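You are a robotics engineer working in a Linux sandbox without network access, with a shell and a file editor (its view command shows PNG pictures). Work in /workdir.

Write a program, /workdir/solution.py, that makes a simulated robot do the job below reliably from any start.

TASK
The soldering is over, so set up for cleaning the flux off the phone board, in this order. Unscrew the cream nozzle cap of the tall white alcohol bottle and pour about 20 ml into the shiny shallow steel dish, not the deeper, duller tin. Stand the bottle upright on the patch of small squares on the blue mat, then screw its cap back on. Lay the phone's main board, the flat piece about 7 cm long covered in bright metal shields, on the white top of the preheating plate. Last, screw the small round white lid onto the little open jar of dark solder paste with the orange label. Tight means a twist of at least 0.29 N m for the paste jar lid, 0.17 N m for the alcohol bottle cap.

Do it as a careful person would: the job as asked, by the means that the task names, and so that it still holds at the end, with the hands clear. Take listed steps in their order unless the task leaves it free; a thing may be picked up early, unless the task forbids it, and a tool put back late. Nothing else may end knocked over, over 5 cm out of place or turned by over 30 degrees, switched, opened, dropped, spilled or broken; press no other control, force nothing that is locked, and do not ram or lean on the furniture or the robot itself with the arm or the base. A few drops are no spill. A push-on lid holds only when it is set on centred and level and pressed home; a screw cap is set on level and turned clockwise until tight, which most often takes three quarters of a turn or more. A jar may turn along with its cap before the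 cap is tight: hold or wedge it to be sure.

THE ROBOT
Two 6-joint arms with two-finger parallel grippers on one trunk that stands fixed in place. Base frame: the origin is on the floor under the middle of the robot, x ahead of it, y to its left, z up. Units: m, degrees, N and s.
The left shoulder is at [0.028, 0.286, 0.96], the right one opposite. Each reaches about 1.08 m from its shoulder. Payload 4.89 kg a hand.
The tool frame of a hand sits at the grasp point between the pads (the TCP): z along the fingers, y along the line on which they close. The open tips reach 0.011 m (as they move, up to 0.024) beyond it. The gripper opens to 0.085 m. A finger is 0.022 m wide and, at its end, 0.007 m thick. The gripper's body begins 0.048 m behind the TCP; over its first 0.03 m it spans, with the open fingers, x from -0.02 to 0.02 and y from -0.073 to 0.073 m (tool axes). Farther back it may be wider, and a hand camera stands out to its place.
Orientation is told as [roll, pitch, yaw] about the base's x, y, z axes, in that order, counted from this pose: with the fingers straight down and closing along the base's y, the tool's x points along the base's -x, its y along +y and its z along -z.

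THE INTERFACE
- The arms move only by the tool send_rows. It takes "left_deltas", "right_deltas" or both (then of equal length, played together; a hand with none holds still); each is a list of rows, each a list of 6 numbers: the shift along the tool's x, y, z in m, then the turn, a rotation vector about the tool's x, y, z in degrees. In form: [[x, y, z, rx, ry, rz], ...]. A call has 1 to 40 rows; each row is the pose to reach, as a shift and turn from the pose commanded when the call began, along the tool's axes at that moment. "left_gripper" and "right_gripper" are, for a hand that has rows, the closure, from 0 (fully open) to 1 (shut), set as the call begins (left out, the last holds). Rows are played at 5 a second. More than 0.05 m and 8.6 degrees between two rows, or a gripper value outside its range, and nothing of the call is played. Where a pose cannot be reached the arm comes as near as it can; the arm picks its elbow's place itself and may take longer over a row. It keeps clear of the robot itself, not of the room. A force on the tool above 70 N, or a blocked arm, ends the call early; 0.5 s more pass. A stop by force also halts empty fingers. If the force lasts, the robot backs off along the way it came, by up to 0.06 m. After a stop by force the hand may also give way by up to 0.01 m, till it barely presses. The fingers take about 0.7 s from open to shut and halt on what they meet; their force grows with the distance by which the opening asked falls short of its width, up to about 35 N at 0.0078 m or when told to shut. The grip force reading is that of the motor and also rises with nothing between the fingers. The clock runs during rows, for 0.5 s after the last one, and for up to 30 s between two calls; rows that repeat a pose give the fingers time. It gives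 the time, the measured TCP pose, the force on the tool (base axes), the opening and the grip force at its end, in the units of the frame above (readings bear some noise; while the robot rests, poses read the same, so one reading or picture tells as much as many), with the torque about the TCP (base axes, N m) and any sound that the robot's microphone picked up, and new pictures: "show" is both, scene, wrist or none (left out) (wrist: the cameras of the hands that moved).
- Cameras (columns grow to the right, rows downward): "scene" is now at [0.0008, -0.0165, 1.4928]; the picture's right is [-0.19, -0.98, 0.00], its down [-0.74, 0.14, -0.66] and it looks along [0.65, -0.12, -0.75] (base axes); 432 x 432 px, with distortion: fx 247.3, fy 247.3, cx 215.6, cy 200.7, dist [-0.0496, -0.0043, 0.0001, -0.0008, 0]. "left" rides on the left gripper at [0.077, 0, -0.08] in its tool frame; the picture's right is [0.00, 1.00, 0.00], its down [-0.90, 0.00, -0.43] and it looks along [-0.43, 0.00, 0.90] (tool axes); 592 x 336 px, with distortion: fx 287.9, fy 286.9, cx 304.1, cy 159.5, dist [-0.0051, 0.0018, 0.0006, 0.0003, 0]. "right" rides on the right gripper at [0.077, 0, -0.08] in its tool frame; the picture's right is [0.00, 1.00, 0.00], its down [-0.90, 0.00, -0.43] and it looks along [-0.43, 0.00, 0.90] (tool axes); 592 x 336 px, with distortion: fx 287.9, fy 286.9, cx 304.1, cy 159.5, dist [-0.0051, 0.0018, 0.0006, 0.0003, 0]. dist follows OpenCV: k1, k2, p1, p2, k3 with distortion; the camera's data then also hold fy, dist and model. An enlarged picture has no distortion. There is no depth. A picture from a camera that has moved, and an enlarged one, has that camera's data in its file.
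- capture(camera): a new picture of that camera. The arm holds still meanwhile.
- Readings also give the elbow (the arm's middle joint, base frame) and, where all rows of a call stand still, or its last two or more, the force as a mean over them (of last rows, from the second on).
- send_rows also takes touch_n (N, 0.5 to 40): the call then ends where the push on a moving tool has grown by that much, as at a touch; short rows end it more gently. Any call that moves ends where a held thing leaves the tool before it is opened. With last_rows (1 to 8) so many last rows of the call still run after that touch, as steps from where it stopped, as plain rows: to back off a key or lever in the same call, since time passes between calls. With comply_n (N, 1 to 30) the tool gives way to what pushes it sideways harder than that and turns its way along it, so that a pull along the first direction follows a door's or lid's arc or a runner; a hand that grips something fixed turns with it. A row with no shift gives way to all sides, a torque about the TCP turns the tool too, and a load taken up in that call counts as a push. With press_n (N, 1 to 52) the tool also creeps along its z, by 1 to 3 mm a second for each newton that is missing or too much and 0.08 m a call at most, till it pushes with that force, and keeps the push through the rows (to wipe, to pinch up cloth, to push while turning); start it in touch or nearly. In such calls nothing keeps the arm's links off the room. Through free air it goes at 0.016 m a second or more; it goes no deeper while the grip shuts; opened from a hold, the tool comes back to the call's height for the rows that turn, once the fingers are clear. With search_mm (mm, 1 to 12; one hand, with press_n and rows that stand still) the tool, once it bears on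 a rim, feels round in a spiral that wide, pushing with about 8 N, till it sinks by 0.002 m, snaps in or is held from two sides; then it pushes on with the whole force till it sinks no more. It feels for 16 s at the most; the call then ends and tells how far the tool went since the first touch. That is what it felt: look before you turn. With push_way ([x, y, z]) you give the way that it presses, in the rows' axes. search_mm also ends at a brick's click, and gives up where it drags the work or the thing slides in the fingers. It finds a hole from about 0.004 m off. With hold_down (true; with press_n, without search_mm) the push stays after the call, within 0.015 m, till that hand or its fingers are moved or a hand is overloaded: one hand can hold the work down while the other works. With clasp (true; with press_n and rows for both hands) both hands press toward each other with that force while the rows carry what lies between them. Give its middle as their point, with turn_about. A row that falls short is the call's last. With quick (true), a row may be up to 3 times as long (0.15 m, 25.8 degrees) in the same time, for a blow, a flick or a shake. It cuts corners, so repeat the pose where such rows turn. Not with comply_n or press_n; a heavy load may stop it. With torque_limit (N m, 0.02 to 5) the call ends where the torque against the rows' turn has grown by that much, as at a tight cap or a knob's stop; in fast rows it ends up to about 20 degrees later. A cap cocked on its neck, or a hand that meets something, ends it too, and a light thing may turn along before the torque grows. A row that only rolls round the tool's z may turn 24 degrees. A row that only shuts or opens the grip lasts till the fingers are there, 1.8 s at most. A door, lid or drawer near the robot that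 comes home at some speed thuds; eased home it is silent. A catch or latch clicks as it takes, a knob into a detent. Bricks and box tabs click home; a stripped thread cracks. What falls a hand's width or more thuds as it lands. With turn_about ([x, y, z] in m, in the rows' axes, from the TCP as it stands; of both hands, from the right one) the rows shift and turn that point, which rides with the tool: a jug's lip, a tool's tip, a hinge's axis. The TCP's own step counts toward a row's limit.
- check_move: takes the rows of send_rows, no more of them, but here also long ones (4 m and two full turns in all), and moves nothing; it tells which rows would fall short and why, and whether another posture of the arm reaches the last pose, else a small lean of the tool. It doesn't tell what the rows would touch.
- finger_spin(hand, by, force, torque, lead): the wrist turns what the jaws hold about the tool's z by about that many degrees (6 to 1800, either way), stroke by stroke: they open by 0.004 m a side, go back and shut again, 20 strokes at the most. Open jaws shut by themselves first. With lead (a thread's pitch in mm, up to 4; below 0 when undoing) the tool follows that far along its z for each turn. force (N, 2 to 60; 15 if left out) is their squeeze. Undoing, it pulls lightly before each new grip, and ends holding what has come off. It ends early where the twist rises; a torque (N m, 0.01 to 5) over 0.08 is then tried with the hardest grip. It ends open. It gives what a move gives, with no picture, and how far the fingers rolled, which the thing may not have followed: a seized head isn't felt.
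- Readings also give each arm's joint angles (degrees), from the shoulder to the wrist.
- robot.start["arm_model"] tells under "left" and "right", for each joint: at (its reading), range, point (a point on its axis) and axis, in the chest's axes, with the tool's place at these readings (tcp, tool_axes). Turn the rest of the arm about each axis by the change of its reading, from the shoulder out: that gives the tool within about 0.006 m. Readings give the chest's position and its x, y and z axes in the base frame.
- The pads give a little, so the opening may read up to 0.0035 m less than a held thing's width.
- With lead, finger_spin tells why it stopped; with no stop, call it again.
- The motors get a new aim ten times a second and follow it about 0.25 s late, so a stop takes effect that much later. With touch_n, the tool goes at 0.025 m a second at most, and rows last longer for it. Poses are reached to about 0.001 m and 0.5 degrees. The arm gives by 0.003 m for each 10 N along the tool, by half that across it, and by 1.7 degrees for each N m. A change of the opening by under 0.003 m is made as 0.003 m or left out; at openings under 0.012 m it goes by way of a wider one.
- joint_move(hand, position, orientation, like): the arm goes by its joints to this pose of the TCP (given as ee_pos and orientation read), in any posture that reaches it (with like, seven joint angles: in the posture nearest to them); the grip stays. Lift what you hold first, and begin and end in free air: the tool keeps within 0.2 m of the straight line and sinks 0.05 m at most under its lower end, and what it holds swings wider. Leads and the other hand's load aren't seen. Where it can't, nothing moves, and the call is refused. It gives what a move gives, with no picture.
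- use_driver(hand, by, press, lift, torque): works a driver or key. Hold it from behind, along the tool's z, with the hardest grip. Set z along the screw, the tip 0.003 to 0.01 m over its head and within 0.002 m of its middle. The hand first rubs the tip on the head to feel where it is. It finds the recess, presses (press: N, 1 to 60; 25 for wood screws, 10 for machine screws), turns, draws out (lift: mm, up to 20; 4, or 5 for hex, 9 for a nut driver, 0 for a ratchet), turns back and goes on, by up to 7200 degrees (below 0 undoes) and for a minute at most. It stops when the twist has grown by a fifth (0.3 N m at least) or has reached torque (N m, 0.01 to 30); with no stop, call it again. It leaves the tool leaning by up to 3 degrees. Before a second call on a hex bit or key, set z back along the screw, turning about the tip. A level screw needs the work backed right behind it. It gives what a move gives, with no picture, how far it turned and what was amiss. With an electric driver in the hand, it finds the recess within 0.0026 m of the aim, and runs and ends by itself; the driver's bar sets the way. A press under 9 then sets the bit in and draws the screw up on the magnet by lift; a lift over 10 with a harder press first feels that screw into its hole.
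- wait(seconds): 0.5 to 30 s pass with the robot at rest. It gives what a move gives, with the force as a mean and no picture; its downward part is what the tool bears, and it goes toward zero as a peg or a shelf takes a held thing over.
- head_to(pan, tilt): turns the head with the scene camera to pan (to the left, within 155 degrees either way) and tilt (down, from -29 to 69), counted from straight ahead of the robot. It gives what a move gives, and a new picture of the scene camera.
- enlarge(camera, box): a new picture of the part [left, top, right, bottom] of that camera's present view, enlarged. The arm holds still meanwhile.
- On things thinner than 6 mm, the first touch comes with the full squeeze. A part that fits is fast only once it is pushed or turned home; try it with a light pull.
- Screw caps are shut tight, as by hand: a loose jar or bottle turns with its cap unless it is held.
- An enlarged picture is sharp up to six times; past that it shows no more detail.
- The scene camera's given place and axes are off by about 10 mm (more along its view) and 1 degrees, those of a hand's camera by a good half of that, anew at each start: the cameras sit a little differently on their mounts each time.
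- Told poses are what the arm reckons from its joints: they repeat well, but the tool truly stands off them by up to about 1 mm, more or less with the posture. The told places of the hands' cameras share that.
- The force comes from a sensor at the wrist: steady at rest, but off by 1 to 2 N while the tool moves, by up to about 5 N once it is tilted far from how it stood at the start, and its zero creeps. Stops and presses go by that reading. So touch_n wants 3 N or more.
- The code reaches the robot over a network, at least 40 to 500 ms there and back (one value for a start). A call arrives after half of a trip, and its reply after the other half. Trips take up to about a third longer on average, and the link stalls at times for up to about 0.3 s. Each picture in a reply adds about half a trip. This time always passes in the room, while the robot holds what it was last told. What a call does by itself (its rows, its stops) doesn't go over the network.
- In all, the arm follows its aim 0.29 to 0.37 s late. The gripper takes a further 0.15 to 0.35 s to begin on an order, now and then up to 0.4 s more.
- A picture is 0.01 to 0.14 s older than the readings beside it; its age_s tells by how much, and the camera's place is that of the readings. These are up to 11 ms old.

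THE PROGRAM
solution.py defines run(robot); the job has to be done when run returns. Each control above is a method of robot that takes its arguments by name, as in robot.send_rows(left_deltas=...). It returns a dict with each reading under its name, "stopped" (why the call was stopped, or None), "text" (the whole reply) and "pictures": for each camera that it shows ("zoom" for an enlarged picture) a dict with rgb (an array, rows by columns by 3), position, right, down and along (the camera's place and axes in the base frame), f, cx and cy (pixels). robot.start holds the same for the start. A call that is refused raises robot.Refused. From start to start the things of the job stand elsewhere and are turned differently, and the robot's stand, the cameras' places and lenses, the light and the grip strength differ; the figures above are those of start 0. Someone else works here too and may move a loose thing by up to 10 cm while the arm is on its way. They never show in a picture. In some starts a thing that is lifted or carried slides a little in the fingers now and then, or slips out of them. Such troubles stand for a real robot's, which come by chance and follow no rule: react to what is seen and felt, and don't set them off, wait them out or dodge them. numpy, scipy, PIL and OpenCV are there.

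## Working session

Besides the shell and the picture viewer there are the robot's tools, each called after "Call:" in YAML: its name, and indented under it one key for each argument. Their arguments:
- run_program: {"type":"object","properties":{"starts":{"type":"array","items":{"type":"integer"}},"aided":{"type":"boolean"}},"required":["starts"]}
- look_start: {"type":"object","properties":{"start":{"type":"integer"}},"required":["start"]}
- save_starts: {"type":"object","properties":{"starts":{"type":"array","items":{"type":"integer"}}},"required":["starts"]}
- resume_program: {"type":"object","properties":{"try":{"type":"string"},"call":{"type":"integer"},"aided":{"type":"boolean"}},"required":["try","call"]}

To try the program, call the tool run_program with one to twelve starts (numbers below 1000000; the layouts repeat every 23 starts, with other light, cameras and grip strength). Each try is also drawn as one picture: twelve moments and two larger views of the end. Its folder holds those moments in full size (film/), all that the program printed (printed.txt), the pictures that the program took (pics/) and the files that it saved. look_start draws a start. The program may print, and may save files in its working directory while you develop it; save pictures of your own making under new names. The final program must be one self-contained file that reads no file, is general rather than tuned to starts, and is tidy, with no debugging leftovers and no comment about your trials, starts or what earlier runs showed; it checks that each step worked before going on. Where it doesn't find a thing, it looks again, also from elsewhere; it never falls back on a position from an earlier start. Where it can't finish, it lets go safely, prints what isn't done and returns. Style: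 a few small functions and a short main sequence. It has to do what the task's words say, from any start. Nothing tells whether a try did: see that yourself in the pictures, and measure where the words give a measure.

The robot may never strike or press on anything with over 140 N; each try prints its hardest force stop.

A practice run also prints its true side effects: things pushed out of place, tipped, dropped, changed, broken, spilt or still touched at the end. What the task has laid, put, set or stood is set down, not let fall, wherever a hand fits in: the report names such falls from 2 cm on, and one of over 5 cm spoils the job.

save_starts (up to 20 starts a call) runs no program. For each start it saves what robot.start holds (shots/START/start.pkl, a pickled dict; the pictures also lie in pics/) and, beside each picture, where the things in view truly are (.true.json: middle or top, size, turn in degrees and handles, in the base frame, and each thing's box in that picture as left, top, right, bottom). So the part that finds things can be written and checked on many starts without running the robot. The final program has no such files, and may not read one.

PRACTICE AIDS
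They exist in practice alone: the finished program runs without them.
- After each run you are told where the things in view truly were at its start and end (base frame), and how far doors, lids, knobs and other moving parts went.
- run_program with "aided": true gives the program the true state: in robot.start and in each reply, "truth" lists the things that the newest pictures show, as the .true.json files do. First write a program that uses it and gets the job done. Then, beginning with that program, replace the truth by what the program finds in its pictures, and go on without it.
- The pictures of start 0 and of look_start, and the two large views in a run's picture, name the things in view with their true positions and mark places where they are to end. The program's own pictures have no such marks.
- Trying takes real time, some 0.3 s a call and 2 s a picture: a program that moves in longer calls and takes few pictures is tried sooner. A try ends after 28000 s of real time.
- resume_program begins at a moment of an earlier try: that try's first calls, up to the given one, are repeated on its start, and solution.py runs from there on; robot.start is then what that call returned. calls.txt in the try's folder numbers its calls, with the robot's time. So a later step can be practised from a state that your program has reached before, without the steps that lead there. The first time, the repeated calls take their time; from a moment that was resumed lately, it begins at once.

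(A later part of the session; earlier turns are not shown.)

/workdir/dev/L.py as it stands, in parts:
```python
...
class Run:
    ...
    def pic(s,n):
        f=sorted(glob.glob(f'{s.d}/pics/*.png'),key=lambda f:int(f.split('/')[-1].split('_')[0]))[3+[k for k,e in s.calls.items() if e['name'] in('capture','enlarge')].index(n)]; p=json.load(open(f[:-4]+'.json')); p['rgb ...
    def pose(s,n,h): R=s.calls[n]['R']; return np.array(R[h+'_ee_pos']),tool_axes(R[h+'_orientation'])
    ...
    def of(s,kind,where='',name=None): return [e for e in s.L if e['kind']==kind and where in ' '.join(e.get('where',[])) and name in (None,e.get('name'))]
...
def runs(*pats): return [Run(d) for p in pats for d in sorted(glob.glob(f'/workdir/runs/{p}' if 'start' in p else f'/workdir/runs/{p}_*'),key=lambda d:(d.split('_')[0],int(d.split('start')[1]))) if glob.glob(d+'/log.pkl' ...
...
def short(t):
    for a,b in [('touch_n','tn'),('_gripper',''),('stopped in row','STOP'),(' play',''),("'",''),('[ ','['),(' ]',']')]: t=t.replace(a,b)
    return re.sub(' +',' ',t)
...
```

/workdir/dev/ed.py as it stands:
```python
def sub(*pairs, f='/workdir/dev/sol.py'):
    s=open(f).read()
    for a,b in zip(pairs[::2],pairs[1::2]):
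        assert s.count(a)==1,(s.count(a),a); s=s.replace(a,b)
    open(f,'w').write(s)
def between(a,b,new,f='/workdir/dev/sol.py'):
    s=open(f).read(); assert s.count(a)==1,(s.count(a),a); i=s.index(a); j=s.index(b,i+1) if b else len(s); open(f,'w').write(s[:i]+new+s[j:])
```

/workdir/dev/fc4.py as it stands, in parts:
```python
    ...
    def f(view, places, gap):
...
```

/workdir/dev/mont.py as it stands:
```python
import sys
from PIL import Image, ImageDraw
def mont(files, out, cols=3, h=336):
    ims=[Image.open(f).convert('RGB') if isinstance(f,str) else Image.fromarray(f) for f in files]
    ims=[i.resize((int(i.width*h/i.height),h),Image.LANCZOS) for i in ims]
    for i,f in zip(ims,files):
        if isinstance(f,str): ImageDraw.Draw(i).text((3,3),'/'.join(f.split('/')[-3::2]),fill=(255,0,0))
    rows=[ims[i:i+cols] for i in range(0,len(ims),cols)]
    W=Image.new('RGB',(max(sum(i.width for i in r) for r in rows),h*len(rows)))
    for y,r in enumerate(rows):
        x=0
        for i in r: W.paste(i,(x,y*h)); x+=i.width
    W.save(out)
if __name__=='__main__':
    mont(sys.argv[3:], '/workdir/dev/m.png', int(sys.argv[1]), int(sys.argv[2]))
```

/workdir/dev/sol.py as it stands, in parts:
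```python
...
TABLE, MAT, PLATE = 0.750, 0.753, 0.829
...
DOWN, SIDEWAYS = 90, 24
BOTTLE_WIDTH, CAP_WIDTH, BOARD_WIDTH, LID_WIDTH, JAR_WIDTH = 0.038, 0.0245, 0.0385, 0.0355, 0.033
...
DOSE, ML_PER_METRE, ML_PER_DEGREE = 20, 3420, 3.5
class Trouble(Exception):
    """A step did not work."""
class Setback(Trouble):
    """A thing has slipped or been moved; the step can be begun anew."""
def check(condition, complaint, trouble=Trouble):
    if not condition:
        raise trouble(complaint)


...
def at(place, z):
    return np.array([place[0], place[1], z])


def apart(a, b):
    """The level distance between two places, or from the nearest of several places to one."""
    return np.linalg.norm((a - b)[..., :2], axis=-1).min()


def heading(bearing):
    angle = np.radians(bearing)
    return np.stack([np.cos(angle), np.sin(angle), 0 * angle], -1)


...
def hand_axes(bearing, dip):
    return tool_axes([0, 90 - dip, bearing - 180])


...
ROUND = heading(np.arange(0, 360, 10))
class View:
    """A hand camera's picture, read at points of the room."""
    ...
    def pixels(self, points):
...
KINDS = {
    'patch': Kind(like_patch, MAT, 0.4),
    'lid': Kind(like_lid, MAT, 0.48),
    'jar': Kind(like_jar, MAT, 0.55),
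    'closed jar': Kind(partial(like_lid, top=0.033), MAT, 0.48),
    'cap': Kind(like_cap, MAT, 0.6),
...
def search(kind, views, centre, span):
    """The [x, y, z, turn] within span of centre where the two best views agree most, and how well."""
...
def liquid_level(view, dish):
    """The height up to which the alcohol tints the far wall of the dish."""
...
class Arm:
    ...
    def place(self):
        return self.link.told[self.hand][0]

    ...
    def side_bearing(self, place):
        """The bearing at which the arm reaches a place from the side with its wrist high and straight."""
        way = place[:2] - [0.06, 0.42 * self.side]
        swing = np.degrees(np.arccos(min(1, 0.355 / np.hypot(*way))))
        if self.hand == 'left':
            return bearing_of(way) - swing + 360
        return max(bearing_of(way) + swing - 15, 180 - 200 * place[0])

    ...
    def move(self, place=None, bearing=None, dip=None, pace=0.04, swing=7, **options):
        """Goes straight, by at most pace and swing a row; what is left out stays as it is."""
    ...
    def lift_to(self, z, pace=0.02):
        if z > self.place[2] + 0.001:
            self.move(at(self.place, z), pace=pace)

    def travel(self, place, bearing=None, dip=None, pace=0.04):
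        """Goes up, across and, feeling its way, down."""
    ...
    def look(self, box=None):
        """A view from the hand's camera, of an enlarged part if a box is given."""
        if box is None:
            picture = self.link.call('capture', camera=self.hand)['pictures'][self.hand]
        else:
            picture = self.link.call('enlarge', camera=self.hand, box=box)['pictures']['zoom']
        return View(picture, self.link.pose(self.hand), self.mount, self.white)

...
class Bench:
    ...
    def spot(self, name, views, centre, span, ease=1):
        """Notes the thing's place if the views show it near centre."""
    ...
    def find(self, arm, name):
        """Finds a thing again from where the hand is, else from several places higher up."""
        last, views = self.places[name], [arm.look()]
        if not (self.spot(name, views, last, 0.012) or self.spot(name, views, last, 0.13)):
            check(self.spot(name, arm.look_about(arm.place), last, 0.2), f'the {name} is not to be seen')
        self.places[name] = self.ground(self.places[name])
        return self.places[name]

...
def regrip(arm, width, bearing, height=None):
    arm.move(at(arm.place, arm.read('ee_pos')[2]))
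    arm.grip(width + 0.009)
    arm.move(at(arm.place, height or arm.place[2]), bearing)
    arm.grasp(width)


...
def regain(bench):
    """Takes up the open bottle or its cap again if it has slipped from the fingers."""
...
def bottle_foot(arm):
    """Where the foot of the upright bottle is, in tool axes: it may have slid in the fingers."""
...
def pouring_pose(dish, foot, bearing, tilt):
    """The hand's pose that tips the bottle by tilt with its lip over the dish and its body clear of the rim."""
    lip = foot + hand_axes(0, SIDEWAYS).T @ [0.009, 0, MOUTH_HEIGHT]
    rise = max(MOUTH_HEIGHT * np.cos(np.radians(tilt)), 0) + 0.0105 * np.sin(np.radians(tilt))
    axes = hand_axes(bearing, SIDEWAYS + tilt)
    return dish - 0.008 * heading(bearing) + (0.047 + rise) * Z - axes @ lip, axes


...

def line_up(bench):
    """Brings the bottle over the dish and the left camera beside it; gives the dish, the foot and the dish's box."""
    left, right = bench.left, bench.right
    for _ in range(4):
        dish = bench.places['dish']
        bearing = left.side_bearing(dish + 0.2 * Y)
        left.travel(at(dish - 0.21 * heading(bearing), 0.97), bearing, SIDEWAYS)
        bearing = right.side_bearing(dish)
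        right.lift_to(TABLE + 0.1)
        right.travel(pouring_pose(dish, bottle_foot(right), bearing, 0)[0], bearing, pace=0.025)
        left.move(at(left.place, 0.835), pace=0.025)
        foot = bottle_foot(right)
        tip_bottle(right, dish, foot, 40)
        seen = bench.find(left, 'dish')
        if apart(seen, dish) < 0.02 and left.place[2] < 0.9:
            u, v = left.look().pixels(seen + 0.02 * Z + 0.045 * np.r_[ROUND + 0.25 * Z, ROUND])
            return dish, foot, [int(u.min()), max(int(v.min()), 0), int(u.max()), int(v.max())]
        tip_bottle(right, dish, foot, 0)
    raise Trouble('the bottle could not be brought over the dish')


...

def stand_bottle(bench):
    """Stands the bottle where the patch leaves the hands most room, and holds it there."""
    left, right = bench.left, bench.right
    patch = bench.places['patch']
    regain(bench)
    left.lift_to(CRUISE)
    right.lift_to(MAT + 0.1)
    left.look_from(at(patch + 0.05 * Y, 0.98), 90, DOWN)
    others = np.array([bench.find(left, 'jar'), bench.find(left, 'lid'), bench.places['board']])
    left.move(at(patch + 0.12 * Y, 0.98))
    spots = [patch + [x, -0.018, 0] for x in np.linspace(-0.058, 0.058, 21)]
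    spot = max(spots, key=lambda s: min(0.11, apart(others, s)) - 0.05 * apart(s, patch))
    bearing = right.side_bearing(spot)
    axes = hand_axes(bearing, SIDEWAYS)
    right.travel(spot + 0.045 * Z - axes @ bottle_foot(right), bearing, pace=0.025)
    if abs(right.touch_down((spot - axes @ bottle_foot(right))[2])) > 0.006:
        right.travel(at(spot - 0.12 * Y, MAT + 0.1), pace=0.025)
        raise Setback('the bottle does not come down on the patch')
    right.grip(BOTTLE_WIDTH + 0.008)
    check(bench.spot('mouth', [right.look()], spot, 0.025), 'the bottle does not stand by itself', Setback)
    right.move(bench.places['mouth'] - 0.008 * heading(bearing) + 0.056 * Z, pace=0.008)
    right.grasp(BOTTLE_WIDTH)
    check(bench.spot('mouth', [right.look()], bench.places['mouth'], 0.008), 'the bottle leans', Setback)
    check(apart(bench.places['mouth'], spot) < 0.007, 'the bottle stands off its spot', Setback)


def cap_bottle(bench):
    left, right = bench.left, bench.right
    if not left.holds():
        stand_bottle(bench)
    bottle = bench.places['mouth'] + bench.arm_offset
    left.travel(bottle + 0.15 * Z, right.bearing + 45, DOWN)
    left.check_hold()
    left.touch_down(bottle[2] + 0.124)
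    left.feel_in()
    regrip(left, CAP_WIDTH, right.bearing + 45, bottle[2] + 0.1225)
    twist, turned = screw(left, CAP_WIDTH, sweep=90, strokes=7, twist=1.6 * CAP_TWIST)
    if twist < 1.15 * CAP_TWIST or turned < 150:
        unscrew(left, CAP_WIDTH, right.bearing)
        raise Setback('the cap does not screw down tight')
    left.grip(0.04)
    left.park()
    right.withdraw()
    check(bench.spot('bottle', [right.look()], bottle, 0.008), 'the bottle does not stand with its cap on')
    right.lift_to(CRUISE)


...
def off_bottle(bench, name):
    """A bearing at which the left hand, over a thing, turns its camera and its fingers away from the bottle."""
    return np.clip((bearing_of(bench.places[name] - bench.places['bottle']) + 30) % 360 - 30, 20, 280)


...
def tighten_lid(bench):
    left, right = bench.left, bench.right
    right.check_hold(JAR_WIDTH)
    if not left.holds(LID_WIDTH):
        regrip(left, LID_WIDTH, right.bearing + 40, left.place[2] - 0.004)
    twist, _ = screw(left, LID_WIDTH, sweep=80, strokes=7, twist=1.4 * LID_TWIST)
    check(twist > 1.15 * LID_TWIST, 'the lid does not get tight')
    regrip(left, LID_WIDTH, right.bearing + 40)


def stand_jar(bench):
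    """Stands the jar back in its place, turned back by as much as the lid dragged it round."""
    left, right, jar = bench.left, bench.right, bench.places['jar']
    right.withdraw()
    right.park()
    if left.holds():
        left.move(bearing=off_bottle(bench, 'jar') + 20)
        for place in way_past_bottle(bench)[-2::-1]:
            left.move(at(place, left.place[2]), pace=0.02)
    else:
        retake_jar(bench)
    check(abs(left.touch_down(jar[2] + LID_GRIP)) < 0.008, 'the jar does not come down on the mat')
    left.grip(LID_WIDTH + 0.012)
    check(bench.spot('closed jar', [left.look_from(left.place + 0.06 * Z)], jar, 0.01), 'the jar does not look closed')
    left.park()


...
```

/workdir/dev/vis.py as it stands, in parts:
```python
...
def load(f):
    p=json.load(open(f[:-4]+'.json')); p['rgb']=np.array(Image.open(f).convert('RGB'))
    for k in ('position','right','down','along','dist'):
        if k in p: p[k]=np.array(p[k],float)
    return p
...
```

```bash
cd /workdir/dev && python - <<'E'
from ed import *
between('def line_up(bench):','def stand_bottle(bench):','''def gauge(bench, dish, box):
    """How many millilitres more the dish holds than when it was first gauged."""
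    view = bench.left.look(box)
    seen = bench.spot('dish', [view], dish, 0.008, ease=0.7)
    check(seen and apart(bench.places['dish'], dish) < 0.006, 'the dish has moved', Setback)
    level = liquid_level(view, dish)
    bench.first_level = bench.first_level or level
    return (level - bench.first_level) * ML_PER_METRE


def line_up(bench):
    """Brings the bottle over the dish and the left camera beside it; gives a way to tip and a way to gauge."""
    left, right = bench.left, bench.right
    for _ in range(4):
        dish = bench.places['dish']
        bearing = left.side_bearing(dish + 0.2 * Y)
        left.travel(at(dish - 0.21 * heading(bearing), 0.97), bearing, SIDEWAYS)
        bearing = right.side_bearing(dish)
        right.lift_to(TABLE + 0.1)
        right.travel(pouring_pose(dish, bottle_foot(right), bearing, 0)[0], bearing, pace=0.025)
        left.move(at(left.place, 0.835), pace=0.025)
        tip = partial(tip_bottle, right, dish, bottle_foot(right))
        tip(40)
        seen = bench.find(left, 'dish')
        if apart(seen, dish) < 0.02 and left.place[2] < 0.9:
            u, v = left.look().pixels(seen + 0.02 * Z + 0.045 * np.r_[ROUND + 0.25 * Z, ROUND])
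            box = [int(u.min()), max(int(v.min()), 0), int(u.max()), int(v.max())]
            bench.spot('dish', [left.look(box)], seen, 0.008)
            return tip, partial(gauge, bench, bench.places['dish'], box)
        tip(0)
    raise Trouble('the bottle could not be brought over the dish')


def pour(bench):
    """Tips the bottle in ever smaller steps till the level in the dish has risen by the dose."""
    regain(bench)
    (tip, poured), tilt = line_up(bench), 50
    try:
        while tilt < 118 and (missing := DOSE - poured()) > 1.5:
            tilt += np.clip(missing / ML_PER_DEGREE, 0.5, 3)
            tip(tilt, rest=12)
        tip(40)
        amount = poured()
    finally:
        tip(0)
    print(f'Poured about {amount:.0f} ml.')
    check(amount > 0.8 * DOSE, 'too little has gone into the dish')


''')
sub("""        raise Setback('the cap does not screw down tight')
""","""        raise Setback('the cap does not screw down tight')
    print(f'Tightened the cap to {twist:.2f} N m.')
""",
"""    regrip(left, LID_WIDTH, right.bearing + 40)

""","""    print(f'Tightened the lid to {twist:.2f} N m.')
    regrip(left, LID_WIDTH, right.bearing - 5)

""",
"left.move(bearing=off_bottle(bench, 'jar') + 20)","left.move(bearing=off_bottle(bench, 'jar'))",
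'''"""Stands the jar back in its place, turned back by as much as the lid dragged it round."""''','''"""Stands the closed jar back in its place."""''')
E
cat > t5.py <<'E'
from L import *
for r in runs(*sys.argv[1:]):
    print(r.id)
    S=[e for e in r.of('search','bottle_foot')]
    for n in sorted({e['n'] for e in S}):
        b=max([e for e in S if e['n']==n],key=lambda e:e['score']); t=r.calls[n]['fresh'].get('alcohol bottle')
        P,A=r.pose(n,'right'); U=hand_axes(0,24)
        print('  ',n,b['found'][:3]*1000,'%.2f'%b['score'],'true centre',None if t is None else U@A.T@(t['centre']-P)*1000,{k:v for k,v in (t or {}).items() if k in('tilt','size','yaw')})
E
python t5.py 037_start142 036_start134 037_start129 037_start143; python -c "
from L import *
r=runs('037_start142')[0]; print(r.calls[91]['fresh'].get('alcohol bottle'))"; python L.py 037_start142 78 96
```

```text
037_start142
   84 [  5.5   0.1 -56. ] 0.92 true centre [ 5.8 -0.5 -3.1] {'size': [0.039, 0.039, 0.106], 'yaw': -49.0, 'tilt': 0}
   89 [  5.5   0.1 -56. ] 0.93 true centre [ 5.6  0.4 -3. ] {'size': [0.039, 0.039, 0.106], 'yaw': -48.0, 'tilt': 0}
   142 [ -3.9   0.2 -62. ] 0.68 true centre [  9.7  -0.1 -12.4] {'size': [0.039, 0.039, 0.106], 'yaw': -49.0, 'tilt': 12}
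   146 [ -3.8   0.4 -62. ] 0.74 true centre [ 10.   -0.  -12.2] {'size': [0.039, 0.039, 0.106], 'yaw': -35.0, 'tilt': 12}
   173 [  7.5   0.2 -56. ] 0.96 true centre [ 7.5 -0.3 -2.9] {'size': [0.039, 0.039, 0.106], 'yaw': -35.0, 'tilt': 0}
   177 [  6.7   0.1 -56. ] 0.96 true centre [ 8.  -0.  -3.9] {'size': [0.039, 0.039, 0.106], 'yaw': -36.0, 'tilt': 0}
036_start134
   91 [ -4.6   0.2 -70. ] 0.86 true centre [  3.2  -0.1 -17.8] {'size': [0.039, 0.039, 0.106], 'yaw': 47.0, 'tilt': 8}
   96 [ -4.7   0.2 -70. ] 0.90 true centre [  3.9   0.  -18.3] {'size': [0.039, 0.039, 0.106], 'yaw': 32.0, 'tilt': 8}
   145 [ -6.3   0.5 -74. ] 0.52 true centre [  3.7  -0.2 -17.6] {'size': [0.039, 0.039, 0.106], 'yaw': 32.0, 'tilt': 11}
   149 [ -6.1   0.1 -74. ] 0.49 true centre [  4.4   0.6 -18. ] {'size': [0.039, 0.039, 0.106], 'yaw': 44.0, 'tilt': 11}
037_start129
   91 [  5.2  -0.5 -70. ] 0.73 true centre [  6.3  -0.2 -18.9] {'size': [0.039, 0.039, 0.106], 'yaw': -179.0, 'tilt': 1}
   96 [  5.2  -0.5 -70. ] 0.84 true centre [  6.7   0.5 -18.5] {'size': [0.039, 0.039, 0.106], 'yaw': 157.0, 'tilt': 1}
   141 [  5.3  -0.5 -70. ] 0.83 true centre [  7.1  -0.  -18.6] {'size': [0.039, 0.039, 0.106], 'yaw': 157.0, 'tilt': 1}
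   145 [  6.3  -0.4 -72. ] 0.93 true centre [  6.4   0.1 -18.8] {'size': [0.039, 0.039, 0.106], 'yaw': 171.0, 'tilt': 1}
037_start143
   84 [  8.1  -0.7 -56. ] 0.80 true centre [ 7.6  0.2 -3.6] {'size': [0.039, 0.039, 0.106], 'yaw': -21.0, 'tilt': 0}
   89 [  8.1  -0.7 -56. ] 0.93 true centre [ 7.9  0.5 -3.6] {'size': [0.039, 0.039, 0.106], 'yaw': -38.0, 'tilt': 0}
   132 [  8.2  -0.6 -56. ] 0.91 true centre [ 7.9  0.5 -2.6] {'size': [0.039, 0.039, 0.106], 'yaw': -37.0, 'tilt': 0}
   135 [  8.2  -0.6 -56. ] 0.96 true centre [ 7.6 -0.4 -2.8] {'size': [0.039, 0.039, 0.106], 'yaw': -20.0, 'tilt': 0}
   159 [  7.5  -0.6 -56. ] 0.96 true centre [ 8.2  0.3 -4. ] {'size': [0.039, 0.039, 0.106], 'yaw': -20.0, 'tilt': 0}
   163 [  7.5  -0.5 -56. ] 0.95 true centre [ 8.   0.1 -3.6] {'size': [0.039, 0.039, 0.106], 'yaw': -20.0, 'tilt': 0}
{'name': 'alcohol bottle', 'centre': [0.51, -0.087, 0.841], 'size': [0.039, 0.039, 0.106], 'yaw': -46.0, 'tilt': 28, 'foot_top_z': [0.782, 0.901]}
037_start142
78 t145 unscrew_cap:592 l [646. 71.1 970.2] [ 0.4 0. -58.1] F[-0.4 0. 0.1] Tz -0.01 w24.4/32.3 
79 t146 unscrew_cap:592 l [645.8 70.7 970.1] [ 0.4 0. -58.1] F[-0.7 0.1 0.] Tz -0.02 w24.4/32.2 {tn: 10} 
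80 t146 unscrew_cap:593 look r [616.6 -51. 806.3] [ 0.2 66.1 -102.8] F[-2.6 -2.8 3.1] Tz -0.18 w38.1/32.0 
80 ? mouth span 0.006 err [-0.2 0.5] turn 0 score 0.82 cpu 0.0
81 t153 pour:692 l [473.7 168.7 970.4] [-0.3 65.7 102.8] F[-1.6 1.9 1.8] Tz 0.18 w24.4/32.2 
82 t154 pour:692 l [472.7 168.5 970.1] [-0.3 65.7 102.7] F[-1.9 1.7 1.7] Tz 0.22 w24.4/31.4 {tn: 10} 
83 t155 pour:692 r [616.2 -51.5 850.1] [ 0.1 66. -102.8] F[-3.1 -2.7 2.2] Tz -0.28 w38.1/31.7 
84 t155 pour:692 look r [616.2 -51.5 850.1] [ 0.1 66. -102.8] F[-3.1 -2.7 2.2] Tz -0.28 w38.1/31.7 
84 ? mouth span 0.012 err [-620. 46.3] turn 0 score 0.32 cpu 0.0
84 ? mouth span 0.012 err [-617.5 46.] turn 0 score 0.30 cpu 0.0
84 ? mouth span 0.012 err [-614.5 46.4] turn 0 score 0.53 cpu 0.0
84 ? mouth span 0.012 err [-612.5 46.1] turn 0 score 0.92 cpu 0.0
84 ? mouth span 0.012 err [-610.7 46.1] turn 0 score 0.87 cpu 0.0
84 ? mouth span 0.012 err [-608.4 44.7] turn 0 score 0.43 cpu 0.0
84 ? mouth span 0.012 err [-607.4 44.3] turn 0 score 0.37 cpu 0.0
84 ? mouth span 0.012 err [-606. 44.] turn 0 score 0.33 cpu 0.0
84 ? mouth span 0.012 err [-600.8 45.7] turn 0 score 0.41 cpu 0.0
84 ? mouth span 0.012 err [-603. 46.] turn 0 score 0.29 cpu 0.0
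84 ? mouth span 0.012 err [-601.4 43.4] turn 0 score 0.25 cpu 0.0
84 ? mouth span 0.012 err [-600.2 44.9] turn 0 score 0.22 cpu 0.0
84 ? mouth span 0.012 err [-609.6 48.6] turn 0 score 0.17 cpu 0.0
84 ? mouth span 0.012 err [-608. 48.7] turn 0 score 0.18 cpu 0.0
84 ? mouth span 0.012 err [-606.3 48.9] turn 0 score 0.17 cpu 0.0
84 ? mouth span 0.012 err [-609.3 35.5] turn 0 score 0.16 cpu 0.0
84 ? mouth span 0.012 err [-597.9 40.6] turn 0 score 0.16 cpu 0.0
84 ? mouth span 0.012 err [-603.3 48.5] turn 0 score 0.13 cpu 0.0
84 ? mouth span 0.012 err [-605.2 36.1] turn 0 score 0.17 cpu 0.0
84 ? mouth span 0.012 err [-603.5 35.5] turn 0 score 0.19 cpu 0.0
85 t157 pour:692 r [616.5 -51.3 852.8] [ 0.2 66.1 -102.8] F[-2.8 -3.2 2.2] Tz -0.21 w38.1/32.1 
86 t159 pour:692 r [516.1 -58.6 853.] [ -0.1 66.1 -101.6] F[-2.1 -2.8 2.7] Tz -0.14 w38.1/32.3 
87 t160 pour:692 r [516.3 -58.5 853.] [ -0.1 66. -101.6] F[-2.3 -2.8 2.9] Tz -0.15 w38.1/31.7 {tn: 10} 
88 t162 pour:692 l [473.8 168.1 835.1] [-0.4 65.7 102.6] F[-2. 2.2 2.2] Tz 0.23 w24.4/32.3 
89 t162 pour:692 look r [516.3 -58.6 853.] [ -0.1 66. -101.6] F[-2.6 -2.8 2.3] Tz -0.2 w38.1/31.5 
89 ? mouth span 0.012 err [-518.3 55.1] turn 0 score 0.31 cpu 0.0
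89 ? mouth span 0.012 err [-516.3 54.5] turn 0 score 0.26 cpu 0.0
89 ? mouth span 0.012 err [-513.4 53.5] turn 0 score 0.51 cpu 0.0
89 ? mouth span 0.012 err [-511.5 53.1] turn 0 score 0.93 cpu 0.0
89 ? mouth span 0.012 err [-509.7 53.] turn 0 score 0.85 cpu 0.0
89 ? mouth span 0.012 err [-507.4 51.7] turn 0 score 0.42 cpu 0.0
89 ? mouth span 0.012 err [-504.7 51.5] turn 0 score 0.40 cpu 0.0
89 ? mouth span 0.012 err [-502. 52.7] turn 0 score 0.39 cpu 0.0
89 ? mouth span 0.012 err [-499.7 52.4] turn 0 score 0.39 cpu 0.0
89 ? mouth span 0.012 err [-497.4 51.4] turn 0 score 0.32 cpu 0.0
89 ? mouth span 0.012 err [-497. 49.] turn 0 score 0.26 cpu 0.0
89 ? mouth span 0.012 err [-499.2 51.9] turn 0 score 0.28 cpu 0.0
89 ? mouth span 0.012 err [-514.3 46.6] turn 0 score 0.22 cpu 0.0
89 ? mouth span 0.012 err [-509.9 62.4] turn 0 score 0.16 cpu 0.0
89 ? mouth span 0.012 err [-511.1 45.4] turn 0 score 0.21 cpu 0.0
89 ? mouth span 0.012 err [-509.4 44.7] turn 0 score 0.19 cpu 0.0
89 ? mouth span 0.012 err [-506.6 41.8] turn 0 score 0.18 cpu 0.0
89 ? mouth span 0.012 err [-506.3 43.5] turn 0 score 0.17 cpu 0.0
89 ? mouth span 0.012 err [-500.3 56.2] turn 0 score 0.15 cpu 0.0
89 ? mouth span 0.012 err [-502.6 42.9] turn 0 score 0.14 cpu 0.0
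90 t165 pour:692 r [510.4 -87.3 856.7] [ -0.3 25.8 -101.5] F[-1.5 -0.7 0.2] Tz -0.09 w38.1/31.4 
91 t165 pour:692 look l [473.7 168. 835.1] [-0.3 65.7 102.7] F[-2.1 2.1 2.] Tz 0.24 w24.4/31.8 
91 ? dish span 0.012 err [-1.1 -0.8] turn 0 score 0.85 cpu 0.0
92 t165 pour:692 look l [473.7 168. 835.1] [-0.3 65.7 102.7] F[-2.1 2.1 2.] Tz 0.24 w24.4/31.8 
93 t165 pour:695 look l [473.7 168. 835.1] [-0.3 65.7 102.7] F[-2.1 2.1 2.] Tz 0.24 w24.4/31.8 
93 ? dish span 0.008 err [-0.1 -1.2] turn 0 score 0.90 cpu 0.0
93 level 9.600000000000012
94 t170 pour:703 r [509.4 -91.9 851.6] [ -0.1 12.9 -101.3] F[-0.5 -0.8 -0.5] Tz -0.02 w38.1/31.6 
95 t170 pour:695 look l [473.8 168.1 835.1] [-0.3 65.7 102.7] F[-1.9 2.1 2.2] Tz 0.21 w24.4/31.7 
95 ? dish span 0.008 err [-0. -1.2] turn 0 score 0.89 cpu 0.0
95 level 9.600000000000012
96 t174 pour:703 r [509.3 -93. 849.4] [ -0.2 9.9 -101.4] F[-0.2 -0.2 -0.5] Tz 0.0 w38.1/31.4 
```

```bash
cd /workdir/dev && cat > t6.py <<'E'
from L import *
import time
from multiprocessing import Pool
def job(d):
    out=[]
    try: r=Run(d)
    except Exception: return out
    S=r.of('search','bottle_foot')
    for k,n in enumerate(sorted({e['n'] for e in S})):
        b=max([e for e in S if e['n']==n],key=lambda e:e['score']); t=r.calls[n]['fresh'].get('alcohol bottle')
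        if not t: continue
        P,A=r.pose(n,'right'); c=hand_axes(0,24)@A.T@(t['centre']-P)*1000
        out.append((r.id,n,b['found'][:3]*1000,b['score'],c,t['tilt']))
    return out
if __name__=='__main__':
    D=[d for d in sorted(glob.glob('/workdir/runs/0[23]*')) if glob.glob(d+'/log.pkl')]
    O=sum(Pool(4).map(job,D),[]); pickle.dump(O,open('/tmp/feet.pkl','wb'))
    print(len({o[0] for o in O}),len(O))
    for o in O:
        if o[5]>2 or o[3]<.65 or o[4][2]<-8: print(short('%s %d %s %.2f %s %d'%o))
E
nproc; python t6.py
```

```text
2
78 438
027_start10 100 [ 7.4 -0. -56.] 0.72 [6.5 0.2 -2.2] 41
027_start10 103 [ 9. -0.9 -58.] 0.40 [6.6 -0.3 -2.3] 54
027_start10 106 [ 8.7 -1. -58.] 0.37 [6.4 -0.3 -2.4] 57
027_start10 109 [ 9. -0.9 -58.] 0.37 [5.7 0.6 -2.5] 60
027_start10 112 [ 7.2 -0.7 -56.] 0.38 [6.4 -0.3 -2.6] 63
027_start10 115 [ 7.2 -0.7 -56.] 0.34 [6.4 -0. -2.5] 66
027_start10 118 [-6.2 4. -50.] 0.31 [6.2 0.3 -2.4] 69
027_start10 121 [-6.2 5.2 -58.] 0.32 [6.7 0. -2.1] 72
027_start10 124 [ 6.7 -1. -56.] 0.31 [6.5 0.1 -2.2] 75
027_start10 127 [ 3.5 0.5 -50.] 0.41 [5.8 -0. -2.8] 77
027_start10 130 [ 3.5 0.5 -50.] 0.42 [6.6 0.5 -2.2] 81
027_start10 133 [ 3.3 0.6 -50.] 0.44 [6.1 0.6 -2.9] 84
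027_start10 136 [ 3.5 0.4 -50.] 0.48 [6.5 0.6 -1.9] 87
027_start10 139 [ 3.3 0.4 -50.] 0.41 [6. 0.2 -2.] 90
027_start10 142 [ 3.5 0.4 -50.] 0.47 [6.6 0.1 -2.] 92
027_start10 145 [ 3.4 0.4 -50.] 0.43 [6.5 0.1 -2.] 92
027_start10 148 [ 3.4 0.4 -50.] 0.44 [6.5 0.1 -2.1] 93
027_start11 100 [ 7.5 -0.2 -56.] 0.76 [7.9 -0.5 -3.3] 40
027_start11 103 [ 7.3 -0.1 -56.] 0.53 [8.4 0.1 -3.2] 53
027_start11 106 [ 7.2 -0.2 -56.] 0.47 [7.7 -0.2 -3.4] 56
027_start11 109 [ 7.2 -0.2 -56.] 0.41 [7.7 -0.1 -3.1] 59
027_start11 112 [ 7.1 -0.1 -56.] 0.36 [8.1 -0.2 -3.5] 62
027_start11 115 [ 7. -0.2 -56.] 0.35 [8. -0.1 -3.2] 65
027_start11 118 [ 7.2 -0.5 -56.] 0.35 [7.5 -0.4 -3.4] 68
027_start11 121 [ 6.9 -0.4 -56.] 0.34 [8.2 -0.4 -3.5] 71
027_start11 124 [ 3.6 0.7 -50.] 0.34 [7.6 0.4 -3.4] 74
027_start11 127 [ 8.2 -0.1 -58.] 0.31 [7.9 -0.2 -3.] 77
027_start11 130 [ 3.6 0.6 -50.] 0.39 [8. 0.1 -3.7] 80
027_start11 133 [ 8.3 -0.1 -58.] 0.32 [7.9 0.3 -3.8] 83
027_start11 136 [ 7.4 0.9 -70.] 0.32 [7.5 0. -3.1] 86
027_start11 139 [ 6.7 -0.3 -56.] 0.35 [8.1 0.1 -3.9] 89
027_start11 142 [ 8.2 -0.2 -58.] 0.38 [7.8 -0.3 -2.7] 92
027_start11 145 [ 6.8 -0.1 -56.] 0.38 [8.4 0.1 -3.7] 95
027_start11 148 [ 6.8 -0. -56.] 0.38 [8.2 -0.2 -3.5] 95
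027_start13 100 [ 6.6 -0.3 -56.] 0.65 [6.2 -1.2 -2.5] 40
027_start13 103 [ 6.3 -0.3 -56.] 0.46 [6.5 -0.7 -3.1] 53
027_start13 106 [ 6.3 -0.2 -56.] 0.43 [5.8 -0.5 -2.8] 56
027_start13 109 [ 6.1 -0.6 -56.] 0.38 [7.2 -1. -2.6] 59
027_start13 112 [ 6.1 -0.6 -56.] 0.36 [6.8 -0.9 -3.4] 62
027_start13 115 [ 6. -0.6 -56.] 0.34 [7.1 -0.9 -2.7] 65
027_start13 118 [ 6. -0.3 -56.] 0.35 [6.9 -1.2 -2.8] 68
027_start13 121 [ 6. -0.2 -56.] 0.39 [6.7 -1.2 -2.7] 71
027_start13 124 [ 6. -0.2 -56.] 0.37 [6.6 -0.3 -2.9] 74
027_start13 127 [ 5.9 -0.2 -56.] 0.37 [6.8 -0.4 -2.8] 77
027_start13 130 [ 5.9 -0.2 -56.] 0.38 [6.9 -0.1 -3.] 80
027_start13 133 [ 5.9 -0.3 -56.] 0.37 [6.3 -0.2 -2.9] 83
027_start13 136 [ 5.8 -0.3 -56.] 0.38 [7. -0.4 -2.8] 86
027_start13 139 [ 5.8 -0.3 -56.] 0.40 [6.8 -0.3 -3.1] 89
027_start13 142 [ 5.8 -0.2 -56.] 0.38 [6.9 -0.4 -3.] 92
027_start13 145 [ 5.8 -0.3 -56.] 0.33 [6.3 -0.2 -3.6] 93
027_start14 100 [ 6.9 -0.1 -56.] 0.69 [7. -1. -2.] 40
027_start14 103 [ 6.7 -0.1 -56.] 0.52 [6.7 -1. -2.3] 53
027_start14 106 [ 6.6 -0.1 -56.] 0.47 [7.1 -0.6 -2.1] 56
027_start14 109 [ 6.5 -0.1 -56.] 0.45 [7.3 -1. -2.9] 59
027_start14 112 [ 6.6 -0.1 -56.] 0.45 [7.3 -0.4 -2.2] 62
027_start14 115 [ 6.6 -0.1 -56.] 0.46 [6.9 -0.1 -2.2] 65
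027_start14 118 [ 6.5 -0.1 -56.] 0.47 [7.1 -1. -2.6] 68
027_start14 121 [ 6.4 -0.1 -56.] 0.47 [6.3 -0.3 -2.6] 71
027_start14 124 [ 6.4 -0.1 -56.] 0.45 [6.3 -0.2 -2.7] 74
027_start14 127 [ 6.4 -0.1 -56.] 0.45 [6.7 -0.7 -2.] 77
027_start14 130 [ 6.3 -0.1 -56.] 0.44 [7. -0.6 -2.8] 80
027_start14 133 [ 6.3 -0.1 -56.] 0.44 [6.2 -0.6 -2.1] 83
027_start14 136 [ 6.5 -0.1 -56.] 0.54 [6.9 -0.2 -2.] 86
027_start14 139 [ 6.5 -0.1 -56.] 0.52 [6.4 -0.7 -2.4] 89
027_start14 142 [ 6.5 -0. -56.] 0.52 [6.2 -0.9 -2.3] 92
027_start14 145 [ 6.4 -0.1 -56.] 0.49 [7.1 -0.9 -2.2] 92
027_start15 100 [ 6. -0.2 -56.] 0.82 [7.5 0.3 -3.6] 40
027_start15 103 [ 5.9 -0.1 -56.] 0.55 [7.2 0.4 -3.2] 53
027_start15 106 [ 5.6 -0.1 -56.] 0.51 [6.6 0. -3.3] 56
027_start15 109 [ 5.6 -0.1 -56.] 0.48 [7. 0.1 -3.2] 59
027_start15 112 [ 5.5 -0. -56.] 0.49 [6.8 0.4 -3.1] 62
027_start15 115 [ 5.5 -0. -56.] 0.49 [6.6 0.1 -3.3] 65
027_start15 118 [ 5.5 -0. -56.] 0.45 [7.1 0.5 -3.6] 68
027_start15 121 [ 5.5 -0.2 -56.] 0.45 [7.1 -0.5 -3.3] 71
027_start15 124 [ 5.4 -0. -56.] 0.44 [6.3 0.1 -3.8] 74
027_start15 127 [ 5.3 -0.1 -56.] 0.44 [7.2 0.2 -3.7] 77
027_start15 130 [ 5.4 -0.1 -56.] 0.45 [6.5 0.6 -3.5] 80
027_start15 133 [ 5.4 -0. -56.] 0.48 [7.2 0.1 -3.7] 83
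027_start15 136 [ 5.4 -0.1 -56.] 0.53 [6.4 0.3 -3.4] 86
027_start15 139 [ 5.4 -0.1 -56.] 0.54 [7.1 0.4 -3.7] 89
027_start15 142 [ 5.4 -0.1 -56.] 0.50 [7.1 0.5 -3.7] 92
027_start15 145 [ 5.3 -0.1 -56.] 0.50 [7.1 -0.1 -3.3] 93
027_start16 100 [ 7.5 0.1 -56.] 0.65 [8.4 0.1 -3.4] 40
027_start16 103 [ 7.2 0.1 -56.] 0.37 [7.3 0.6 -2.9] 53
027_start16 106 [ 5.5 0.1 -54.] 0.31 [7.8 -0.3 -3.2] 56
027_start16 109 [ 5.5 0.1 -54.] 0.34 [7.3 -0.4 -3.] 59
027_start16 112 [ 5.4 0.1 -54.] 0.31 [8.2 0.3 -2.8] 62
027_start16 115 [ 6.6 0.9 -70.] 0.32 [8.5 -0.4 -2.7] 65
027_start16 118 [12.2 0.5 -74.] 0.32 [8.1 0.6 -2.6] 68
027_start16 121 [ 9. -0.8 -58.] 0.27 [7.5 -0.1 -3.1] 71
027_start18 100 [ 6.9 -0. -56.] 0.59 [7.6 -0.2 -3.5] 40
027_start18 103 [ 6.6 -0.2 -56.] 0.40 [7.4 -0.2 -3.3] 53
027_start18 106 [ 8.4 -0.6 -58.] 0.38 [8.1 -0. -3.7] 56
027_start18 109 [ 8.4 -0.7 -58.] 0.36 [7.8 -0.2 -3.8] 59
027_start18 112 [ 8.3 -0.7 -58.] 0.36 [7.6 0.3 -3.3] 62
027_start18 115 [18.3 -0. -82.] 0.36 [7.5 0.3 -3.7] 65
027_start18 118 [ 8.2 -0.8 -58.] 0.29 [7.5 -0.6 -3.3] 68
027_start21 106 [ 7.6 0.3 -56.] 0.64 [7.1 -0.3 -3.4] 40
027_start21 109 [ 7.3 0.2 -56.] 0.37 [7.5 0.2 -3.5] 53
027_start21 112 [ 5.5 0.3 -54.] 0.29 [7.9 0.1 -3.4] 56
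027_start3 128 [ 8.1 0.1 -56.] 0.63 [6.6 0.3 -2.7] 41
027_start3 131 [ 7.8 -0. -56.] 0.36 [7.1 -0.4 -2.4] 54
027_start3 134 [ 7.8 -0.1 -56.] 0.34 [6.8 -0.3 -2.6] 57
027_start3 137 [16.2 0.9 -64.] 0.25 [5.8 -0.1 -2.8] 60
027_start5 93 [ 6.4 0.1 -56.] 0.72 [6.2 0.4 -4.6] 40
027_start5 96 [ 6.2 -0.1 -56.] 0.43 [6.5 -0.3 -4.4] 53
027_start5 99 [ 6.1 -0.1 -56.] 0.39 [7. 0.1 -4.4] 56
027_start5 102 [ 6.1 -0.1 -56.] 0.36 [6.7 -0.1 -4.2] 59
027_start5 105 [ 6.1 -0.1 -56.] 0.35 [6.5 -0.1 -4.] 62
027_start5 108 [14.1 0.1 -80.] 0.42 [7.3 0.4 -4.5] 65
027_start5 111 [ 6. -0.3 -56.] 0.35 [6.9 0.6 -4.6] 68
027_start5 114 [14. 0.1 -80.] 0.35 [6.9 -0.2 -4.3] 71
027_start5 117 [ 5.8 -0.4 -56.] 0.33 [6.8 0.2 -3.8] 74
027_start5 120 [ 2.8 0.4 -50.] 0.36 [6.8 -0.1 -4.6] 77
027_start5 123 [ 2.7 0.4 -50.] 0.39 [6.5 0.4 -3.8] 80
027_start5 126 [ 2.7 0.5 -50.] 0.40 [7.6 0.4 -4.] 83
027_start5 129 [ 2.9 0.3 -50.] 0.43 [7.3 0.6 -3.9] 86
027_start5 132 [ 2.9 0.4 -50.] 0.47 [6.7 -0. -4.1] 89
027_start5 135 [ 2.9 0.5 -50.] 0.42 [6.9 0.2 -4.1] 92
027_start5 138 [ 2.7 0.4 -50.] 0.48 [6.9 0.4 -4.1] 92
027_start6 100 [ 7.6 -0.6 -56.] 0.69 [7.9 0.1 -2.5] 40
027_start6 103 [ 7.4 -0.8 -56.] 0.38 [7.6 0.3 -3.2] 53
027_start6 106 [13.6 -0.9 -62.] 0.34 [7. 0.1 -3.] 56
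027_start6 109 [13.5 -0.8 -62.] 0.32 [7.2 -0.1 -3.3] 59
027_start6 112 [13.6 -0.9 -62.] 0.30 [7.7 0.5 -2.5] 62
027_start6 115 [-1. -4.3 -56.] 0.27 [7.5 -0.3 -2.5] 65
027_start7 100 [ 7.3 0.2 -56.] 0.72 [7.3 -0.3 -2.4] 40
027_start7 103 [ 7.1 0.2 -56.] 0.54 [8.1 0. -2.9] 53
027_start7 106 [ 7.1 0.2 -56.] 0.48 [7.6 -0. -2.3] 56
027_start7 109 [ 6.9 0.2 -56.] 0.45 [7.1 0.4 -2.5] 59
027_start7 112 [ 6.9 0.4 -56.] 0.36 [7.9 0. -2.9] 62
027_start7 115 [ 6.9 0.3 -56.] 0.36 [7.2 -0.1 -2.8] 65
027_start7 118 [ 6.8 0.4 -56.] 0.37 [7.5 -0.6 -3.3] 68
027_start7 121 [ 6.7 0.2 -56.] 0.43 [7.4 -0.2 -2.9] 71
027_start7 124 [ 6.7 0.2 -56.] 0.43 [7.2 -0.1 -2.1] 74
027_start7 127 [ 6.8 0.2 -56.] 0.42 [7.6 0. -3.] 77
027_start7 130 [ 6.6 0.2 -56.] 0.44 [7.2 -0.3 -3.] 80
027_start7 133 [ 6.8 0.2 -56.] 0.45 [6.9 0.1 -3.1] 83
027_start7 136 [ 6.6 0.1 -56.] 0.45 [7.5 0.3 -2.5] 86
027_start7 139 [ 6.6 0.1 -56.] 0.44 [7.4 0.5 -2.9] 89
027_start7 142 [ 6.6 0.1 -56.] 0.45 [6.9 0.1 -2.8] 92
027_start7 145 [ 6.6 0.1 -56.] 0.42 [6.9 0.5 -2.7] 94
027_start7 148 [ 6.6 0.1 -56.] 0.42 [7. 0.4 -2.9] 94
028_start72 134 [ 1.4 0.3 -54.] 0.95 [5.5 -0. -3.1] 3
030_start100 149 [-2.6 -0.1 -58.] 0.81 [1.7 0.4 -6.4] 5
030_start100 152 [-3. 0.1 -58.] 0.96 [1.6 0.1 -6.2] 4
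032_start118 141 [-4.1 -0.5 -54.] 0.83 [2.8 0.1 -4.3] 5
032_start118 144 [-4.1 -0.5 -54.] 0.86 [2.6 0.1 -4.6] 5
033_start125 149 [-7.6 -1.6 -78.] 0.37 [ 7.2 -0.5 -47.2] 0
036_start132 91 [ 6.3 0.1 -66.] 0.85 [ 6.6 0.3 -13.3] 0
036_start132 96 [ 7.4 -0.1 -68.] 0.88 [ 4. 0.3 -13.1] 3
036_start132 139 [ 7.6 -0.1 -68.] 0.88 [ 4.2 0.1 -13.8] 3
036_start132 142 [ 7.4 -0.1 -68.] 0.89 [ 3.7 -0.3 -13.8] 3
036_start134 91 [-4.6 0.2 -70.] 0.86 [ 3.2 -0.1 -17.8] 8
036_start134 96 [-4.7 0.2 -70.] 0.90 [ 3.9 0. -18.3] 8
036_start134 145 [-6.3 0.5 -74.] 0.52 [ 3.7 -0.2 -17.6] 11
036_start134 149 [-6.1 0.1 -74.] 0.49 [ 4.4 0.6 -18.] 11
037_start129 91 [ 5.2 -0.5 -70.] 0.73 [ 6.3 -0.2 -18.9] 1
037_start129 96 [ 5.2 -0.5 -70.] 0.84 [ 6.7 0.5 -18.5] 1
037_start129 141 [ 5.3 -0.5 -70.] 0.83 [ 7.1 -0. -18.6] 1
037_start129 145 [ 6.3 -0.4 -72.] 0.93 [ 6.4 0.1 -18.8] 1
037_start142 142 [-3.9 0.2 -62.] 0.68 [ 9.7 -0.1 -12.4] 12
037_start142 146 [-3.8 0.4 -62.] 0.74 [10. -0. -12.2] 12
```

```bash
cd /workdir/dev && grep -n "def gauge" sol.py && cat > t7.py <<'E'
from L import *
import time
O=[o for o in pickle.load(open('/tmp/feet.pkl','rb')) if not o[0].startswith(('027','033'))]
sel=[o for o in O if o[5]>2 or o[4][2]<-8]+[o for o in O if o[5]<=1][::12]
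R={}
for o in sel:
    r=R.get(o[0]) or runs(o[0])[0]; R[o[0]]=r; p=r.pic(o[1]); t=time.process_time(); best=[]
    leans=np.arange(-8,21,4)
    for lean in leans:
        v=View(p,(np.zeros(3),hand_axes(0,24+lean)),*r.cal['right'])
        best.append(max([search(KINDS['mouth'],[v],np.array([.006,0,-d]),.012) for d in np.arange(.05,.085,.001)],key=lambda f:f[1]))
    s=np.array([b[1] for b in best]); k=s.argmax()
    print(o[0][2:],o[1],'true',o[5],'fit',leans[k],short(str(best[k][0][:3]*1000)),np.int32(s*100),'%.0fs'%(time.process_time()-t))
E
python t7.py
```

```text
667:def gauge(bench, dish, box):
8_start72 134 true 3 fit 4 [ 6.9 0.3 -57.] [57 81 96 96 94 85 63 46] 3s
0_start100 149 true 5 fit 4 [ 1.1 -0.3 -59.] [55 72 80 80 79 76 73 69] 3s
0_start100 152 true 4 fit 4 [ 0.9 0. -59.] [50 92 96 96 96 94 90 82] 3s
2_start118 141 true 5 fit 4 [ 1.3 -0.6 -56.] [51 61 95 98 97 95 75 54] 3s
2_start118 144 true 5 fit 4 [ 1.3 -0.6 -56.] [54 57 95 97 97 92 70 56] 3s
6_start132 91 true 0 fit 0 [ 6.3 0.1 -66.] [63 82 85 81 73 60 46 41] 3s
6_start132 96 true 3 fit -4 [ 3.6 -0.1 -66.] [82 88 87 78 62 49 46 46] 3s
6_start132 139 true 3 fit -4 [ 3.7 -0.1 -66.] [81 88 88 78 64 51 46 43] 3s
6_start132 142 true 3 fit -4 [ 3.5 -0.1 -66.] [83 90 89 84 68 56 44 43] 3s
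6_start134 91 true 8 fit 4 [-2. 0.2 -70.] [57 68 89 91 91 90 88 86] 3s
6_start134 96 true 8 fit 8 [ 0.9 0.2 -71.] [54 71 91 95 95 94 93 91] 3s
6_start134 145 true 11 fit 8 [-2. 0.2 -70.] [42 48 85 93 93 93 93 92] 3s
6_start134 149 true 11 fit 8 [-2. 0.2 -70.] [43 48 87 93 94 94 93 93] 3s
7_start129 91 true 1 fit 0 [ 5.8 -0.6 -71.] [54 70 74 74 70 63 54 34] 3s
7_start129 96 true 1 fit 0 [ 5.9 -0.6 -71.] [63 80 84 83 79 71 61 44] 3s
7_start129 141 true 1 fit 0 [ 6. -0.6 -71.] [62 79 84 82 78 70 61 45] 3s
7_start129 145 true 1 fit 0 [ 6.3 -0.4 -72.] [73 89 93 92 87 78 66 61] 3s
7_start142 142 true 12 fit 12 [ 6.9 -0.1 -66.] [53 53 68 84 87 88 87 86] 3s
7_start142 146 true 12 fit 12 [ 7.1 -0.1 -67.] [57 58 78 94 96 96 96 96] 3s
8_start69 90 true 0 fit 0 [ 7.3 -0.3 -57.] [56 82 89 87 71 49 36 41] 3s
8_start73 140 true 0 fit 0 [ 7.9 0.4 -57.] [56 90 94 89 60 51 42 37] 3s
8_start83 140 true 1 fit 0 [ 7.8 -0.2 -56.] [46 67 77 72 51 44 30 33] 3s
8_start88 140 true 0 fit 0 [ 6.8 -0.2 -56.] [67 93 95 93 81 51 39 40] 3s
0_start101 90 true 0 fit 0 [ 7. 0.2 -55.] [54 88 94 92 77 53 37 34] 3s
0_start114 88 true 0 fit 0 [ 7.8 -0.1 -56.] [55 87 95 90 64 53 37 32] 3s
0_start89 140 true 1 fit 0 [ 6.4 -0.2 -56.] [56 86 94 90 75 56 43 35] 3s
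0_start99 129 true 0 fit 0 [ 6.8 0.3 -56.] [60 75 92 89 70 47 43 44] 3s
2_start116 132 true 0 fit 0 [ 7.1 -0.6 -56.] [58 86 89 86 60 51 42 38] 3s
4_start124 96 true 0 fit 0 [ 6.4 -1.1 -56.] [47 76 83 79 62 42 33 31] 3s
5_start124 91 true 0 fit 0 [ 6.6 -0.9 -56.] [57 86 92 90 79 53 34 34] 3s
6_start127 96 true 0 fit 0 [ 6. -0.3 -56.] [53 86 93 86 66 54 38 41] 3s
6_start130 96 true 0 fit 0 [ 6.5 -0.7 -56.] [55 85 93 91 69 53 42 35] 3s
6_start135 91 true 0 fit 0 [ 6. -0.3 -55.] [58 86 94 93 79 52 38 38] 3s
7_start129 91 true 1 fit 0 [ 5.8 -0.6 -71.] [54 70 74 74 70 63 54 34] 3s
7_start139 91 true 0 fit 0 [ 7.9 -0.2 -57.] [61 75 85 80 57 41 42 32] 3s
7_start141 167 true 0 fit 0 [ 8.6 0.1 -57.] [65 95 96 96 91 49 48 47] 3s
7_start143 159 true 0 fit 0 [ 8.2 -0.6 -57.] [69 93 96 95 91 45 44 48] 3s
7_start146 215 true 0 fit 0 [ 6.4 -0.5 -57.] [52 76 88 87 79 50 34 38] 3s
```

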